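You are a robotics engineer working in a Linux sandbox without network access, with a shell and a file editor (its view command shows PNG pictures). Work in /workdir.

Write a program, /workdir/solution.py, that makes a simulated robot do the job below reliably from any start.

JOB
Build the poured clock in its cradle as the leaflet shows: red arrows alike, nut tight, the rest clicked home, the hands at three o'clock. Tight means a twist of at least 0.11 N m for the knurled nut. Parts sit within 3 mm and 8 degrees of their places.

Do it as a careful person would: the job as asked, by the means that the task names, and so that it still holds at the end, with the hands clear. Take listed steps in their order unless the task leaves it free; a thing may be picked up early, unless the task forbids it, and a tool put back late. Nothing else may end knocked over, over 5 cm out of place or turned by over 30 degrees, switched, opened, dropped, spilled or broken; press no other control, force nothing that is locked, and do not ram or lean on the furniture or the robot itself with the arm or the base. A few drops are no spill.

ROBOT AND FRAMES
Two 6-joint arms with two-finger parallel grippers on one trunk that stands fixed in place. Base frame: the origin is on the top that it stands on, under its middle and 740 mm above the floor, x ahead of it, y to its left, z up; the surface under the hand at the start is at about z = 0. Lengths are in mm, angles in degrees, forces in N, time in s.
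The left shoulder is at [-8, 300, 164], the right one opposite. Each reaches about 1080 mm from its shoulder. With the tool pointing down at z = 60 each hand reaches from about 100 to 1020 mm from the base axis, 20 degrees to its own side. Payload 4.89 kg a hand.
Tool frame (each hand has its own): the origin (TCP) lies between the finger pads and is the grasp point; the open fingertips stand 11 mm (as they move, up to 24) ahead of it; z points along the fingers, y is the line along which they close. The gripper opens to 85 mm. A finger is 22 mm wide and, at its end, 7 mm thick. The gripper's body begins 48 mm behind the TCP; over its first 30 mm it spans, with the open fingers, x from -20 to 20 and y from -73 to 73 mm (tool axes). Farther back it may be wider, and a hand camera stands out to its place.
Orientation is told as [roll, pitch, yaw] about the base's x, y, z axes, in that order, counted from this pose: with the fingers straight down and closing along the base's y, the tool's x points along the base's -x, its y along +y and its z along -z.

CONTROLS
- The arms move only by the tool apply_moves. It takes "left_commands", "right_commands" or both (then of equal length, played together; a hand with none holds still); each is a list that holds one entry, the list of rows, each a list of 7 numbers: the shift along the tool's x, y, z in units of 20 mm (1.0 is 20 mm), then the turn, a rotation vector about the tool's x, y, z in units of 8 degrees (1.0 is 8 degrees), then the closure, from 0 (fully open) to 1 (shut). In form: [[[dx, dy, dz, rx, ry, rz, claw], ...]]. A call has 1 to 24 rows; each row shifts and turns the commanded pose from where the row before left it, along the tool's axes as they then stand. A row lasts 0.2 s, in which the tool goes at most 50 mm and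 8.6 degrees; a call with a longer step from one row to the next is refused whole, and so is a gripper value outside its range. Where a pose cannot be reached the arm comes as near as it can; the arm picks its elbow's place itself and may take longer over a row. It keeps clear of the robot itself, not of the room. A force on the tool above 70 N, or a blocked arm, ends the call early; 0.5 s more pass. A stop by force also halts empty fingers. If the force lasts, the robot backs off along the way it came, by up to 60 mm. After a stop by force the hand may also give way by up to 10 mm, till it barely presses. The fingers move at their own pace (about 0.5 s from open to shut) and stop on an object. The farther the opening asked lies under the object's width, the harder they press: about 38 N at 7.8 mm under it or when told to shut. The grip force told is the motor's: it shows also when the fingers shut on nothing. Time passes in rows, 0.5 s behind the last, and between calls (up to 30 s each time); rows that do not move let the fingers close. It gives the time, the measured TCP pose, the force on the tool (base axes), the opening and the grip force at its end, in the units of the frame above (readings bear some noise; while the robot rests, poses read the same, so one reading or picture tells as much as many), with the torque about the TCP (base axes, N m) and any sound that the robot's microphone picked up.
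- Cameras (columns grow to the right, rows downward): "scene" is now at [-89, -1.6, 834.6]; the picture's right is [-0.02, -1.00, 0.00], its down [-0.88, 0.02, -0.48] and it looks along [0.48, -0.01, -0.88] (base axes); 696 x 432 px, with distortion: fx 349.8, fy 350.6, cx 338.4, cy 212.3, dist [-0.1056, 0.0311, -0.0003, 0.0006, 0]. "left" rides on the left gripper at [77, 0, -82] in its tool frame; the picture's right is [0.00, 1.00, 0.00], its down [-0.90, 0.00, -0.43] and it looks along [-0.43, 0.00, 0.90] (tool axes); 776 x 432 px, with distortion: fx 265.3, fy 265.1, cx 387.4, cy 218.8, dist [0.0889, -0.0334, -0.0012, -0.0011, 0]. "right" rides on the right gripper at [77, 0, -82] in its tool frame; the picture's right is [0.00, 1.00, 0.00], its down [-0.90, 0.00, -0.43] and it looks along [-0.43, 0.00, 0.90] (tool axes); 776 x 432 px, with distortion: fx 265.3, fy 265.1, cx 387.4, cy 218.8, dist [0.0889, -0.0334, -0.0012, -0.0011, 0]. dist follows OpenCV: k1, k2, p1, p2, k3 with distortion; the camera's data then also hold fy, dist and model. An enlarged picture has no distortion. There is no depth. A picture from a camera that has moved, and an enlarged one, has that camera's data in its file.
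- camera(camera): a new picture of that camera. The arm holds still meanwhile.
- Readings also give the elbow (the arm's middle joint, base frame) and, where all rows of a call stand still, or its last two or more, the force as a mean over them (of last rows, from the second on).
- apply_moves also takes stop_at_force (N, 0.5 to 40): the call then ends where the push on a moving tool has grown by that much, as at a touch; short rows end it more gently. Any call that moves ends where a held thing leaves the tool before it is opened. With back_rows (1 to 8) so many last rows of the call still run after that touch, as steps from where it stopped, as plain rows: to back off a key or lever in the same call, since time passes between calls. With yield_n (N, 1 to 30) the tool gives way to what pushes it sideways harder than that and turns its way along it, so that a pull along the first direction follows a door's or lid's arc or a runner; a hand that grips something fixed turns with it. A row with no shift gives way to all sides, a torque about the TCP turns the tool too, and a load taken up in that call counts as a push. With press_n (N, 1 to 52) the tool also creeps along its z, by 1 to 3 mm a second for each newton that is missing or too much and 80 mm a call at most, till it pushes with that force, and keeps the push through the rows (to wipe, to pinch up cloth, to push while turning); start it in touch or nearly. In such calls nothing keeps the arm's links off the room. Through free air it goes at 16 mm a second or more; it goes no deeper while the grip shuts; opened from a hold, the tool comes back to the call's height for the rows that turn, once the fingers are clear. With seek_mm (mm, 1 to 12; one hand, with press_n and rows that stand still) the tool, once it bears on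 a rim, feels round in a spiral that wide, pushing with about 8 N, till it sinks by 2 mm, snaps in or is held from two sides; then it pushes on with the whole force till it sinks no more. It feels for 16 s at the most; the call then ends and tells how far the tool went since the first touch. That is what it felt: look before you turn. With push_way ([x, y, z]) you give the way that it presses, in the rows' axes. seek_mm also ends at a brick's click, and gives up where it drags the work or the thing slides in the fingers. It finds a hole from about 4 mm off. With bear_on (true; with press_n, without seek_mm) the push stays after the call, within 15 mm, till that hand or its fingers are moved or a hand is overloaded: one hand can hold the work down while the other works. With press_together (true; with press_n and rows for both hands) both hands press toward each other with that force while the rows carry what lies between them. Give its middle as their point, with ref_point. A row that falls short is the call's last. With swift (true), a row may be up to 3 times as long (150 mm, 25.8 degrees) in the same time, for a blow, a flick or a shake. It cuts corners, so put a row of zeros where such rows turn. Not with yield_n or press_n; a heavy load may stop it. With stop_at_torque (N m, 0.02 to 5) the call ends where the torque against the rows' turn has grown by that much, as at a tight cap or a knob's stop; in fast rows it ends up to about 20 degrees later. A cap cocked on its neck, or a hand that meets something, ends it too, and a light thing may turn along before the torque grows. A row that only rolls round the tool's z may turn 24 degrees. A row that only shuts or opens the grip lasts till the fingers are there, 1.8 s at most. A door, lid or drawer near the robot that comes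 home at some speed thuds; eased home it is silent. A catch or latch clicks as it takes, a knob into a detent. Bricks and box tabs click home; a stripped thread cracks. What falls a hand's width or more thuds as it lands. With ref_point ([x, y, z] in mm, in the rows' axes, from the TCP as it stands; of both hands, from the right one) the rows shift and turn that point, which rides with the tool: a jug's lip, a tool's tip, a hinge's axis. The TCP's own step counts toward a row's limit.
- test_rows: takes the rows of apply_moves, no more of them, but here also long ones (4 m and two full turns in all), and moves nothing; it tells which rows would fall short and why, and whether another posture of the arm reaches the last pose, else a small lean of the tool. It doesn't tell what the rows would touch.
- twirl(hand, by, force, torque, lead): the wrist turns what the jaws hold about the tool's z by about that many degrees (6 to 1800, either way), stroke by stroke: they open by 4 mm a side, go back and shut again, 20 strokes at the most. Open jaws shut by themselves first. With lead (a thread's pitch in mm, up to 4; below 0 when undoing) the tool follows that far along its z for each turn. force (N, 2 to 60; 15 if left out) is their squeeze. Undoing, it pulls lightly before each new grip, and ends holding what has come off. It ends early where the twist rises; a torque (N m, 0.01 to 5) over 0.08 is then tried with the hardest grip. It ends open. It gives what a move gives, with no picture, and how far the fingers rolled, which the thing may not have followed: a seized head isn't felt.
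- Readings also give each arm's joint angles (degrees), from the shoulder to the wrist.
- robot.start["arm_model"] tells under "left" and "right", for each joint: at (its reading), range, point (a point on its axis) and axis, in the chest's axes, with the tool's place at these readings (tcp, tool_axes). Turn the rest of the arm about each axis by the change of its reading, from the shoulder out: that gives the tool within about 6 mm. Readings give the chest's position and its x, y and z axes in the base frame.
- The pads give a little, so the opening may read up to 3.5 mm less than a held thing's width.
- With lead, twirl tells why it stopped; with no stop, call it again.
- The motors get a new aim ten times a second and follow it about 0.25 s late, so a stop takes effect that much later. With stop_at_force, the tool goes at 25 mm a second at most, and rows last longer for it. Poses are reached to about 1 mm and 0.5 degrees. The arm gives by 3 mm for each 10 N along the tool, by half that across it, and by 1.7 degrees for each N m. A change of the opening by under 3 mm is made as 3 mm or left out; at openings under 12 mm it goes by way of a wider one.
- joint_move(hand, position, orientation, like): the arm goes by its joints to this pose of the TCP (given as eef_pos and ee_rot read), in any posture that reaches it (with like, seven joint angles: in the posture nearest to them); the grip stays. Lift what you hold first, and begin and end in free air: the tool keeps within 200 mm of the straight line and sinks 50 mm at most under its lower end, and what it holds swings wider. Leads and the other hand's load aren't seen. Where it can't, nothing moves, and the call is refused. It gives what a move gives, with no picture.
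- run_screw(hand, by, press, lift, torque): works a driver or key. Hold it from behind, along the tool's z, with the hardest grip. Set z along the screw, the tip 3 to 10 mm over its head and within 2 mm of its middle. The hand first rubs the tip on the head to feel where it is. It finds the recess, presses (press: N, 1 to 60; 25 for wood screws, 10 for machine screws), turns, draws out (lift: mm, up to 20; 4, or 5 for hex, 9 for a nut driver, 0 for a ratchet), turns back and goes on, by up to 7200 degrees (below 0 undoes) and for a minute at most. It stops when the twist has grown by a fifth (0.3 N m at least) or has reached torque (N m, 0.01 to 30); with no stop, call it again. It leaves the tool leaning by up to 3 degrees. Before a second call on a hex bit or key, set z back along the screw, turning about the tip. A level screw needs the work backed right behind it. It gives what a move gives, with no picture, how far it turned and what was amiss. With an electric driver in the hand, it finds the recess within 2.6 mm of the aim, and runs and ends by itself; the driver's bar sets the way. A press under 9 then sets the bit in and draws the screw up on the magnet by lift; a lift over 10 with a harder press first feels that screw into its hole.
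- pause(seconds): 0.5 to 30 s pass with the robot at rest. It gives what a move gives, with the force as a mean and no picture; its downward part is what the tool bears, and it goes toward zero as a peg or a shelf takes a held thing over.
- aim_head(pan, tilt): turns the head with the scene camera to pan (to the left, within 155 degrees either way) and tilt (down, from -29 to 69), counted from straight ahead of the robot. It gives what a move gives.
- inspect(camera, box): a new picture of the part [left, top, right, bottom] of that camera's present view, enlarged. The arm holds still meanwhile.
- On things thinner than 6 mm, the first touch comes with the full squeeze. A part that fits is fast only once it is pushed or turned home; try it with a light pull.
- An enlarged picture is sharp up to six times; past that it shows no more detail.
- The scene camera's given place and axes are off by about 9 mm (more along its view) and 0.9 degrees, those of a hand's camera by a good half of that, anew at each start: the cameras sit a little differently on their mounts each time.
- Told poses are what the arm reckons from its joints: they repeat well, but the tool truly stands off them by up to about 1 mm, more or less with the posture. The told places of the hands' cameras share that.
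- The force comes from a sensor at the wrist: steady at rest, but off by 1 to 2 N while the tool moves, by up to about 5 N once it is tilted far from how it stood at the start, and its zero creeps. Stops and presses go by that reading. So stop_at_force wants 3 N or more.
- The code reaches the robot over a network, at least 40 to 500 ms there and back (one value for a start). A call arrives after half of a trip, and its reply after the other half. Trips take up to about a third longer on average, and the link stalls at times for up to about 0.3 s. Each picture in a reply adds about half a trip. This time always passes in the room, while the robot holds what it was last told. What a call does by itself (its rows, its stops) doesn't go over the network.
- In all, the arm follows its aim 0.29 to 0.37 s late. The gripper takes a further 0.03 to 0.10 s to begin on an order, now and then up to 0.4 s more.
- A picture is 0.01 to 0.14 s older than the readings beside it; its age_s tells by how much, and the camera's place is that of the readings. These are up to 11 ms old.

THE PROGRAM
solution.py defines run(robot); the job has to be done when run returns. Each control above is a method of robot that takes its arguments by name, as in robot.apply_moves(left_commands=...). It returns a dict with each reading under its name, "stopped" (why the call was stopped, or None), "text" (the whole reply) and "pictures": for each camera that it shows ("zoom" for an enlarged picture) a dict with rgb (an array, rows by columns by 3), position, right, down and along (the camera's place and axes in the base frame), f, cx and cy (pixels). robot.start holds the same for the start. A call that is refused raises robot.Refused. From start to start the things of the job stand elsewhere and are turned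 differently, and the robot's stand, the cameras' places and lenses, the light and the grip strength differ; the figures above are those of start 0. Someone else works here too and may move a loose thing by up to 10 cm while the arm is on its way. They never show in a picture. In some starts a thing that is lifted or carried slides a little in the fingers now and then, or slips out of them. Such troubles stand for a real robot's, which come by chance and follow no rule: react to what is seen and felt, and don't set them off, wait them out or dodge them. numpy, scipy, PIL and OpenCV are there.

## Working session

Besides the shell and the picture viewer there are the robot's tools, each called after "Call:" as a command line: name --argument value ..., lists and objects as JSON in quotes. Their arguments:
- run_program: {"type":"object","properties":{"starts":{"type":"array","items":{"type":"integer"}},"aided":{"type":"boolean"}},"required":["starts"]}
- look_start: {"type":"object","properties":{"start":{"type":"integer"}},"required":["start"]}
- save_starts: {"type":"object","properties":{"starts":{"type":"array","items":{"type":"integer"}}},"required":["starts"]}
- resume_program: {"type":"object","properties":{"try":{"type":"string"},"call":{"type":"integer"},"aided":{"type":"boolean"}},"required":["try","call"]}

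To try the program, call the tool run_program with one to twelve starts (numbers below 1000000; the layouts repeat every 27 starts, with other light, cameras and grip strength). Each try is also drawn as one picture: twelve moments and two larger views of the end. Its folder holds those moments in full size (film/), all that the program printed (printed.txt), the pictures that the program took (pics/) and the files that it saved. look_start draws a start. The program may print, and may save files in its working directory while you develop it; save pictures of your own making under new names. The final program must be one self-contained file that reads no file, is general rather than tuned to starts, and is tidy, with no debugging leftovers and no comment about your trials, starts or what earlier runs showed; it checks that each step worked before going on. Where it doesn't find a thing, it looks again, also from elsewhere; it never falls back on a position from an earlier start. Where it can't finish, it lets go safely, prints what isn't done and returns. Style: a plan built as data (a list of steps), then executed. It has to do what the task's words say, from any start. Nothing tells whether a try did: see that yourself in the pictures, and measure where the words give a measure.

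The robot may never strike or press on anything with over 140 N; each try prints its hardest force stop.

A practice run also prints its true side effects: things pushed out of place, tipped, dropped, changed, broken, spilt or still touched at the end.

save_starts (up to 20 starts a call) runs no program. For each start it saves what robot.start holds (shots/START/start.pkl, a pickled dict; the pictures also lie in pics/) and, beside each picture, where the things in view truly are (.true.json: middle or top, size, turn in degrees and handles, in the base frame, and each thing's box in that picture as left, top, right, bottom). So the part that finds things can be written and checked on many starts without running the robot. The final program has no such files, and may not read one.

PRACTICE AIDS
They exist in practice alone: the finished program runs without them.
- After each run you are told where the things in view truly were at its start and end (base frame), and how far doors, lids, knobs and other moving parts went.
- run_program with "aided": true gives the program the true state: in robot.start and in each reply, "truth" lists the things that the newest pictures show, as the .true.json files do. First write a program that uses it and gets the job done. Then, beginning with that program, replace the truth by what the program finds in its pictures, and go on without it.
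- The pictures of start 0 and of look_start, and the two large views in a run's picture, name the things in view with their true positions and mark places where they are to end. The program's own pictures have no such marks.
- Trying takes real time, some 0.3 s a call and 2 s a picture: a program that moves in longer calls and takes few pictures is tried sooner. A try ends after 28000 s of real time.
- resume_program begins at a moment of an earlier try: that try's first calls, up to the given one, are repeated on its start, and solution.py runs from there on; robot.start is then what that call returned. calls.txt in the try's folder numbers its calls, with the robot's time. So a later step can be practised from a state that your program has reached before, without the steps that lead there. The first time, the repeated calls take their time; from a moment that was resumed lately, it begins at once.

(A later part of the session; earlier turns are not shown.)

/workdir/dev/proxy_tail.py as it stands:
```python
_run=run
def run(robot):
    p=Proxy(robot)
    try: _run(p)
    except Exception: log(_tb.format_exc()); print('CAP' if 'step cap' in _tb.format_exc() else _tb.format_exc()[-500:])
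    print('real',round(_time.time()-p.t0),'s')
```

```bash
cd /workdir; ls -l runs/031_start62 | head -30; wc src/*; cat dev/st.sh dev/lg.sh dev/mk.sh
```

```text
total 5472
-rw-r--r-- 1 agent agent  661144 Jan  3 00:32 calls.pkl
-rw-r--r-- 1 agent agent   14516 Jan  1  1970 calls.txt
-rw-r--r-- 1 agent agent 2946660 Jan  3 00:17 cp_179.pkl
drwxr-xr-x 2 agent agent    4096 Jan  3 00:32 film
-rw-r--r-- 1 agent agent 1669025 Jan  1  1970 film.png
-rw-r--r-- 1 agent agent   83328 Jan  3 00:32 ident.pkl
-rw-r--r-- 1 agent agent   33987 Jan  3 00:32 log.txt
drwxr-xr-x 2 agent agent   20480 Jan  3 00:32 pics
-rw-r--r-- 1 agent agent      16 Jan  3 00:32 printed.txt
-rw-r--r-- 1 agent agent  135805 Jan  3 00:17 solution.py
    31    118    826 src/00_head.py
    18     74    481 src/05_const.py
   113    384   3199 src/10_geom.py
    94    660   5114 src/15_arm.py
    68    393   2823 src/20_parts.py
   180    881   7496 src/25_room.py
    50    300   2102 src/26_hand.py
    66    327   2770 src/30_view.py
    79    509   4018 src/32_fit.py
   151    942   8029 src/33_outline.py
   106    646   5139 src/34_find.py
   253   1614  13010 src/35_spot.py
   226   1337  12111 src/40_rig.py
   263   1592  13832 src/45_scout.py
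   322   2322  17907 src/50_plan.py
   264   1301  12673 src/55_handle.py
   120    650   5615 src/58_face.py
   241   1201  11229 src/60_build.py
  2645  15251 128374 total
#!/bin/bash
# st.sh DIR [from-step] [to-step] : the main events
awk -v a=${2:-0} -v b=${3:-99} '/^STEP/{on=($2>=a&&$2<=b)} on' $1/log.txt | grep -E '^(STEP|>> (grasp|hand|search|put)|<< (feel|bring|set_a|nudge|exam|find_f|find_b|still_there F)|!!|Traceback)' | sed -e 's/small marker/sm/g; s/large marker/lg/g; s/<< examine/ex/; s/^!! [^:]*:/!!/' | awk '{k=$0; gsub(/[0-9.]+s$/,"",k); if(k!=p) print; p=k}' | cut -c1-${W:-120}
#!/bin/bash
# lg.sh DIR [width] : the log without noise
grep -v -e SNAP -e inspe -e test_ -e '^left_' -e '^right_' -e '^chest' -e '^head' -e '^truth' -e '^stopped in' -e '^None' -e '^ID' $1/log.txt | sed -e "s/the force on the tool changed by as much as was asked; the commanded pose now lies on the row's line, as far along as the tool got/TOUCH/" -e "s/stop_at_force/saf/; s/'press_n'/pn/; s/, 'push_way': \[[^]]*\]//; s/ apply t=[0-9.]* / /; s/stopped in row/row/; s/ (\(left\|right\) hand)//; s/the \(left\|right\) tool went since the first touch/went/" | sed -e "s/stops so far: [0-9]*, the hardest at [0-9]* N|\?//" | cut -c1-${2:-300}
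#!/bin/bash
# mk.sh ["python dict args for CFG"] [extra files] : dev build of the whole program
cd /workdir; echo "CFG=dict($1)" > tmp/cfg.py; shift
cat src/*.py dev/x1.py dev/proxy_head.py dev/spy.py dev/full.py "$@" tmp/cfg.py dev/proxy_tail.py > solution.py; python3 -m py_compile solution.py
```

```bash
cd /workdir; cat runs/031_start62/printed.txt; dev/lg.sh runs/031_start62 150 | grep -a -E '^(STEP|>>|<<|!!|Trace|  File|[A-Za-z]*Error)' | head -120
```

```text
CAP
real 901 s
STEP 2 179 lay the movement in the nest real0 cpu0
>> search movement
>> search movement
>> search movement
>> search movement
>> search movement
>> search movement
>> search movement
>> search movement
Traceback (most recent call last):
  File "solution.py", line 2756, in run
  File "solution.py", line 2737, in run
  File "solution.py", line 2631, in carry_out
  File "solution.py", line 2449, in seat_movement
  File "solution.py", line 2546, in lay_in
  File "solution.py", line 2536, in place
  File "solution.py", line 2057, in fetch
  File "solution.py", line 2715, in g
  File "solution.py", line 1693, in search
  File "solution.py", line 1614, in survey
  File "solution.py", line 1527, in stand_over
  File "solution.py", line 1375, in route
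  File "solution.py", line 1348, in can_follow
  File "solution.py", line 1246, in call
  File "solution.py", line 2664, in f
TimeoutError: step cap
```

```bash
cd /workdir; cat src/00_head.py src/05_const.py src/15_arm.py src/20_parts.py src/25_room.py src/26_hand.py
```

```text
"""Builds the poured clock in its cradle with two arms and their hand cameras.

Lengths are in mm, angles in degrees, forces in N; positions are in the base frame unless told otherwise.
"""
import heapq
import re
from contextlib import suppress
from dataclasses import dataclass, replace
from functools import lru_cache
from itertools import count as counter, islice, product

import cv2
import numpy as np
from scipy.optimize import least_squares
from scipy.spatial.distance import cdist
from scipy.spatial.transform import Rotation

HANDS = ("left", "right")
OTHER = {"left": "right", "right": "left"}
SIDE = {"left": 1.0, "right": -1.0}
UP = np.array([0.0, 0.0, 1.0])


class Trouble(Exception):
    """Something did not work; the step may be tried again."""


class Lost(Trouble):
    """A part has left the fingers."""


FULL_GAP = 85.2
TRAVEL_HEIGHT = 145.0

RACK_TOP = 14.0
RACK_HOLE_RADIUS = 3.8
RACK_HOLES = np.array([(x, y, 0.0) for x in (-40, 0, 40) for y in (-60, -20, 20, 60)])


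PEG = 7.0
FACE_RADIUS, FACE_THICKNESS, FACE_TOP = 100.0, 9.0, 69.0
RING_RADIUS, SOCKET_RADIUS = 5.7, 3.2
SOCKETS = 80.0 * np.array([(np.cos(a), -np.sin(a), 0.0) for a in np.radians(np.arange(0, 360, 30))])


PLATE_RADIUS, PLATE_TOP, NEST_FLOOR = 103.8, 9.0, 44.0
PAD = 22.0
CLOCK_ZONE = 125.0
LEAFLET_HALF = 210.0
# ---------------------------------------------------------------- arms

def gap_between(points, radii, others, other_radii):
    """The least distance between two sets of balls."""
    return float((cdist(points, others) - np.reshape(radii, (-1, 1)) - other_radii).min())


class Arm:
    """Kinematics of one arm, in the posture family that it starts in."""

    JOINTS = [0, 1, 3, 4, 5, 6]

    def __init__(self, model, chest):
        self.zero = np.array(model["at"])[self.JOINTS]
        self.range = np.array(model["range"])[self.JOINTS]
        self.points = chest.to_base(np.array(model["point"])[self.JOINTS])
        self.axes = np.array([unit(a) for a in np.array(model["axis"])[self.JOINTS] @ chest.R.T])
        self.tool = Pose(chest.to_base(model["tcp"]), chest.R @ np.array(model["tool_axes"]).T)
        self.base = self.points[0]
        a6, a7 = self.axes[4], self.axes[5]
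        along = np.linalg.lstsq(np.stack([a6, -a7], 1), self.points[5] - self.points[4], rcond=None)[0][0]
        self.wrist = self.points[4] + along * a6
        self.wrist_in_tool = self.tool.to_local(self.wrist)
        self.wrist_offset = along
        self.flip = np.sign(np.cross(self.axes[3], a7) @ a6)
        self.links = self.model_links()

    def solve(self, pose):
        """Joint angles for a tool pose, or None where it is out of reach."""
        a1, a2, a4, a5, a6, a7 = self.axes
        wrist = pose.to_base(self.wrist_in_tool)
        reach, offset = apart(wrist, self.base), (self.wrist - self.base) @ a2
        if reach < abs(offset) + 5:
            return None
        ahead = np.cross(a2, UP)
        now = np.arcsin(offset / reach) - np.arcsin(offset / apart(self.wrist, self.base))
        swing = bearing(wrist - self.base) - bearing(self.wrist - self.base) - np.degrees(now) * np.cross(ahead, a2)[2]
        undo = turn(UP, -swing)
        wrist = self.base + undo @ (wrist - self.base)
        spin = undo @ pose.R @ self.tool.R.T
        cross = np.cross(a5, spin @ a7)
        if norm(cross) < 0.15:
            return None
        new6 = self.flip * unit(cross)
        flat = lambda v: v - a2 * (v @ a2)
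        upper, fore = flat(self.points[2] - self.points[1]), flat(self.points[4] - self.points[2])
        goal = flat(wrist - self.wrist_offset * new6 - self.points[1])
        cosine = (goal @ goal - upper @ upper - fore @ fore) / (2 * norm(upper) * norm(fore))
        if abs(cosine) > 0.995:
            return None
        bend = np.degrees(np.arccos(cosine)) - angle_about(a4, upper, fore)
        lift = angle_about(a2, upper + turn(a4, bend) @ fore, goal)
        pitch = angle_about(a2, a6, new6)
        tip = angle_about(new6, turn(a2, pitch) @ a7, spin @ a7)
        roll = angle_about(spin @ a7, new6, spin @ a6)
        change = vec(swing * a1[2], lift, bend, (pitch - lift - bend) * (a5 @ a2), tip, roll)
        middle = self.range.mean(1)
        return middle + wrap(self.zero + change - middle)

    def room(self, pose):
        """Degrees left to the nearest joint limit; negative where the pose cannot be taken."""
        q = self.solve(pose)
        return -1.0 if q is None else float(np.minimum(q - self.range[:, 0], self.range[:, 1] - q).min())

    def model_links(self):
        """Balls that fill the links, as rows of the link's number, the middle and the radius."""
        base, shoulder, elbow, forearm_end, wrist, flange = self.points
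        out, on, down = unit(shoulder - base), unit(self.wrist - wrist), unit(flange - self.wrist)
        rods = [(1, base - 100 * UP, base + 20 * UP, 60), (2, shoulder - 100 * out, shoulder + 20 * out, 60),
                (2, shoulder, elbow + 131 * out, 50), (3, elbow + 20 * out, elbow + 140 * out, 55), (3, elbow, forearm_end, 38),
                (4, forearm_end - 20 * out, forearm_end + 120 * out, 40), (5, wrist - 10 * on, self.wrist, 40),
                (5, self.wrist - 20 * down, flange, 40)]
        return np.array([(link, *point, radius) for link, a, b, radius in rods
                         for point in np.linspace(a, b, int(norm(b - a) / 20) + 2)])

    def balls(self, pose):
        """The arm with its tool at a pose, as middles and radii of balls."""
        points, change = self.links[:, 1:4].copy(), self.solve(pose) - self.zero
        for i in (4, 3, 2, 1, 0):
            moved = self.links[:, 0] > i
            points[moved] = (points[moved] - self.points[i]) @ turn(self.axes[i], change[i]).T + self.points[i]
        return points, self.links[:, 4]

    def leeway(self, pose):
        """How much farther than the robot demands the wrist and the hand stay from the links nearer to the shoulder."""
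        (points, radii), link = self.balls(pose), self.links[:, 0]
        return min(gap_between(points[link <= 2], radii[link <= 2], points[link >= 4], radii[link >= 4]) - 46,
                   gap_between(points[link <= 3], radii[link <= 3], pose.to_base(hand_outline()), 0) - 20)

    def can_take(self, pose):
        """Whether a pose is in reach, with the arm not folded so far that it meets itself."""
        return self.room(pose) > 3 and self.leeway(pose) > 0


# ---------------------------------------------------------------- the parts

def circle(radius, count=36):
    angles = np.linspace(0, 2 * np.pi, count, endpoint=False)
    return radius * np.stack([np.cos(angles), np.sin(angles), np.zeros(count)], 1)


def lathe(*profile):
    return np.concatenate([circle(radius) + z * UP for radius, z in profile])


def slab(top, *edge):
    return np.array([(x, side * y, z) for x, y in edge for side in (-1, 1) for z in (0, top)], float)


@dataclass(eq=False)
class Kind:
    """A kind of part, upright as in the clock: convex pieces, and round edges as (radius, height, side they face)."""

    name: str
    colour: str
    pieces: list
    rims: list
    width: float
    height: float
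    tilts: tuple
    symmetry: int = 0
    count: int = 1

    @property
    def points(self):
        return np.concatenate(self.pieces)

    @property
    def middle(self):
        return (self.points.min(0) + self.points.max(0)) / 2

    @property
    def reach(self):
        return float(np.linalg.norm(self.points - self.middle, axis=1).max())


def marker(name, colour, radius, tilts, count):
    pieces = [lathe((radius, 0), (radius, 8.1), (radius - 1.4, 9.5)), lathe((3, 0), (3, -6), (2, -PEG))]
    rims = [(radius - 1.4, 9.5, 1), (radius, 0, -1), (2.5, 0.5 - PEG, -1)]
    return Kind(name, colour, pieces, rims, 2 * radius, 9.5, tilts, count=count)


def pointer(name, hole, tail, *blade):
    pieces = [lathe((8, 0), (8, 6.5)), slab(2, *blade), slab(2, (-18, tail), (0, tail))]
    return Kind(name, "white", pieces, [(8, 6.5, 1), (hole, 6.5, 1)], 16, 6.5, (0,), symmetry=1)


SMALL = marker("small marker", "silver", 6.5, (90, 0, 180, 60), 8)
LARGE = marker("large marker", "gold", 9.0, (0, 90, 180, 45), 4)
NUT = Kind("nut", "gold", [lathe((9.8, 0), (9.8, 8))], [(4.2, 8, 1), (4.2, 0, -1)], 20, 8, (0, 90))
WASHER = Kind("washer", "silver", [lathe((12, 0), (12, 3))], [(4.2, 3, 1), (12, 3, 1)], 24, 3, (0, 22, 38))
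CAP = Kind("cap", "gold", [lathe((6, 0), (6, 6), (5.5, 7.6), (4.2, 8.9), (2.2, 9.7), (0.1, 10))], [(1.8, 0, -1), (6, 0, -1)], 12, 10, (0, 90, 180))
HOUR_HAND = pointer("hour hand", 2.8, 4.0, (0, 3.3), (35, 7.5), (50, 0.6))
MINUTE_HAND = pointer("minute hand", 1.8, 3.6, (0, 3.2), (50, 5.5), (70, 0.8))
MOVEMENT = Kind("movement", "black", [slab(16, (-28, 27), (-27, 28), (27, 28), (28, 27)), lathe((3.9, 16), (3.9, 38)),
                                      lathe((2.6, 38), (2.6, 45)), lathe((1.7, 45), (1.7, 56.5))], [], 56, 16, (0, 90, 123), symmetry=4)
STRANGER = Kind("other kit's cap", "gold", [lathe((8, 0), (8, 7), (7.3, 9), (5.6, 10.6), (3, 11.6), (0.1, 12))], [], 16, 12, (0,))
MARKERS, POINTERS = [SMALL, LARGE], [HOUR_HAND, MINUTE_HAND]
SMALL_KINDS = [*MARKERS, NUT, WASHER, CAP, STRANGER]
KIT = [MOVEMENT, WASHER, NUT, *MARKERS, *POINTERS, CAP]


# ---------------------------------------------------------------- the room

@dataclass(eq=False)
class Solid:
    """A prism along its frame's z: a box of these half sizes, widened all round by a radius."""

    pose: Pose
    half: np.ndarray
    radius: float = 0.0

    @classmethod
    def box(cls, frame, *spans):
        spans = np.array(spans, float)
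        return cls(Pose(frame.to_base(spans.mean(1)), frame.R), np.ptp(spans, axis=1) / 2)

    @classmethod
    def rod(cls, frame, x, y, radius, *span):
        return replace(cls.box(frame, (x, x), (y, y), span), radius=radius)

    @classmethod
    def round(cls, frame, piece):
        """The solid round a convex piece of a part."""
        low, high = piece.min(0), piece.max(0)
        if len(piece) >= len(circle(1)):
            return cls.rod(frame, 0, 0, high[0], low[2], high[2])
        return cls.box(frame, *zip(low, high))

    @property
    def top(self):
        return self.pose.p[2] + self.half[2]

    @property
    def corners(self):
        corners = np.array(list(product((-1, 1), repeat=3))) * self.half
        return self.pose.to_base((corners[:, None] + circle(self.radius, 16)).reshape(-1, 3))

    def distance(self, points):
        x, y, z = np.moveaxis(np.abs(self.pose.to_local(points)) - self.half, -1, 0)
        flat = np.hypot(np.maximum(x, 0), np.maximum(y, 0)) + np.minimum(np.maximum(x, y), 0) - self.radius
        return np.hypot(np.maximum(flat, 0), np.maximum(z, 0)) + np.minimum(np.maximum(flat, z), 0)


def clearance(solids, points):
    """For each point, the distance to the nearest solid."""
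    least = np.full(np.shape(points)[:-1], 1000.0)
    for solid in solids:
        least = np.minimum(least, solid.distance(points))
    return least


def clearances(solids, points, shifts, most=6.0):
    """For each shift of a cloud of points, its distance to the nearest solid, as far as that is under most."""
    middle = shifts.mean(0)
    spread, least = np.linalg.norm(shifts - middle, axis=1).max(), np.full(len(shifts), most)
    for solid in solids:
        close = points[solid.distance(points + middle) < spread + most]
        least = np.minimum(least, solid.distance(shifts[:, None] + close).min(1, initial=most))
    return least


def swept(solids, points, shift=0 * UP):
    """The least distance from any solid of points that are moved along a straight line."""
    return clearances(solids, points, np.linspace(0 * UP, shift, int(norm(shift) / 6) + 1)).min()


@dataclass(eq=False)
class Thing:
    """A loose part as last seen."""

    kind: Kind
    pose: Pose
    fit: float = 0.0
    sure: bool = False

    @property
    def middle(self):
        return self.pose.to_base(self.kind.middle)

    @property
    def tilt(self):
        return lean_of(self.pose.R[:, 2])

    @property
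    def foot(self):
        return float(self.pose.to_base(self.kind.points)[:, 2].min())

    @property
    def solids(self):
        return [Solid.round(self.pose, piece) for piece in self.kind.pieces]


def leaflet_at(foot, half_width):
    """The space that a leaflet takes up as it leans back from the middle of its foot."""
    return Solid.box(Pose(foot.p, foot.R @ turn(heading(90), 36)), (-4, 200), (-half_width, half_width), (0, 330))


class Room:
    """What stands on the table: floors that parts may lie on, walls that they may not, and the parts."""

    def __init__(self, rack, cradle, arms):
        rack, here = Pose(at_height(rack.p, 0), rack.R), flat_pose(np.zeros(3), 0)
        self.rack, self.cradle = rack, cradle
        self.face = None
        self.things = []
        self.table = Solid.box(here, (-2000, 2000), (-2000, 2000), (-50, 0))
        self.bars = [Solid.box(rack, (x - 14, x + 14), (y - 4, y + 4), (0, 12))
                     for x, y in ((95, 50), (95, 8), (145, 50), (145, -9.5), (95, -55))]
        self.stands = [Solid.box(rack, (-60, 60), (-80, 80), (0, RACK_TOP)), Solid.box(rack, (60, 170), (-75, 75), (0, 4)),
                       Solid.box(rack, (-60, 0), (-175, -80), (0, 4)), Solid.rod(cradle, 0, 0, PLATE_RADIUS, 0, PLATE_TOP)]
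        self.leaflet = leaflet_at(flat_pose(cradle.to_base(vec(160, 0, 0)), cradle.yaw), 330)
        self.other_leaflet = leaflet_at(flat_pose(cradle.to_base(vec(180, -900, 0)), cradle.yaw), 255)
        self.robot = [Solid.rod(here, 0, 0, 52, 0, 900)] + [Solid.rod(here, *arm.base[:2], 77, 0, 200) for arm in arms]
        self.cradle_parts = ([Solid.box(cradle, (-34, 34), span, (0, top)) for span, top in (((-34, -16), 50), ((-16, 16), NEST_FLOOR), ((16, 34), 50))]
                             + [Solid.rod(cradle, *89 * heading(angle)[:2], 5, 0, 60) for angle in range(-15, 345, 60)]
                             + [Solid.rod(cradle, -30, y, 3.5, 0, 12) for y in (-62, 62)])
        self.drying_block = []
        self.fitted = []

    @property
    def disc(self):
        return [Solid.rod(self.face, 0, 0, FACE_RADIUS, -FACE_THICKNESS, 0)] if self.face else []

    @property
    def floors(self):
        """Highest first."""
        return sorted([self.table, *self.stands, *self.bars, *self.disc], key=lambda solid: -solid.top)

    @property
    def walls(self):
        fitted = [solid for thing in self.fitted for solid in thing.solids]
        return [*self.tall, *self.robot, *self.cradle_parts, *self.drying_block, *self.disc, *fitted]

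    @property
    def tall(self):
        return [self.leaflet, self.other_leaflet]

    def shift_face(self, face):
        """Notes that the face has moved a little with the markers in it."""
        for marker in (thing for thing in self.fitted if thing.kind in MARKERS):
            marker.pose = Pose(face.to_base(self.face.to_local(marker.pose.p)), marker.pose.R)
        self.face = face

    def still_loose(self, kinds):
        """Those of some kinds of which not all parts are in the clock yet."""
        return [kind for kind in kinds if sum(thing.kind is kind for thing in self.fitted) < kind.count]

    @property
    def complete(self):
        """Whether every part of the kit has been seen or fitted."""
        return all(sum(thing.kind is kind for thing in self.things + self.fitted) >= kind.count for kind in KIT)

    def within(self, point):
        """Whether a point lies in the part of the table where the job's parts can be."""
        x, y, _ = self.cradle.to_local(point)
        return point[0] > -90 and x < 260 and -600 < y < 480

    def forget(self, thing):
        """Takes off the list whatever is noted at a part's place."""
        self.things = [other for other in self.things if norm(other.middle - thing.middle) > 8]

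    def add(self, thing):
        self.forget(thing)
        self.things.append(thing)
        return thing

    def obstacles(self, but=None):
        return self.floors + self.walls + [solid for thing in self.things if thing is not but for solid in thing.solids]

    def level(self, point):
        """The height of the highest floor under a point, or just over it."""
        return next(floor.top for floor in self.floors
                    if floor.top < point[2] + 20 and floor.distance(at_height(point, floor.top - 0.5)) <= 0)

    def hidden(self, eye, points):
        """The share of some points that walls hide from an eye."""
        sights = points[:, None] + (eye - points)[:, None] * np.linspace(0.02, 0.8, 40)[:, None]
        walls = [wall for wall in self.walls if wall.distance(points[0]) < 200]
        return float(np.mean(clearance(walls, sights).min(1) < 0.5))


def tip_ahead(gap):
    """How far the fingertips stand ahead of the TCP; they swing on links 57.5 mm long."""
    return float(np.sqrt(57.5 ** 2 - (gap / 2 - 5.7) ** 2) - 33)


def fingers(gap):
    """Boxes round both fingers as spans along the tool's axes."""
    tip, inner = tip_ahead(gap), gap / 2
    sections = [(PAD / 2, 7, 0, 7), (PAD / 2, 12.5, 7, 30), (14, 21, 30, 38), (14, 31, 38, 57), (19.5, 14, 38, 57)]
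    return [((-width, width), sorted((side * inner, side * (inner + thickness))), (tip - back, tip - front))
            for width, thickness, front, back in sections for side in (-1, 1)]


def body(gap):
    """Boxes round the rest of the gripper, its camera and the wrist."""
    links = 63 + 10 * gap / FULL_GAP
    return [((-20, 20), sorted((side * 12, side * (gap / 2 + 40))), (-48, min(tip_ahead(gap) - 57, -40))) for side in (-1, 1)] + [
        ((-20, 20), (-links, links), (-95, -48)), ((-40, 40), (-42, 42), (-160, -75)), ((-58, -35), (-25, 25), (-118, -73)),
        ((35, 100), (-23, 23), (-125, -74)), ((-50, 50), (-50, 50), (-290, -160))]


def skin(boxes, spacing):
    """Points all over the surface of boxes."""
    points = []
    for spans in boxes:
        grid = np.stack(np.meshgrid(*[np.linspace(a, b, int((b - a) / spacing) + 2) for a, b in spans]), -1)
        outer = np.ones(grid.shape[:3], bool)
        outer[1:-1, 1:-1, 1:-1] = False
        points.append(grid[outer])
    return np.concatenate(points)


@lru_cache(maxsize=None)
def hand_skin(gap, spacing):
    """Points all over a hand, closer together on the fingers."""
    return np.concatenate([skin(fingers(gap), spacing), skin(body(gap), 3 * spacing)])


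@lru_cache(maxsize=None)
def hand_outline():
    """A few points on the open hand, without the wrist."""
    return skin(fingers(FULL_GAP / 2)[:2] + body(FULL_GAP)[:-1], 30)


@lru_cache(maxsize=None)
def finger_skin(gap, width):
    """Points all over the fingers before they shut on a part, and on their tips once they have."""
    return np.concatenate([skin(fingers(gap)[2:], 4), skin(fingers(gap)[:2] + fingers(width)[:2], 2.5)])
```

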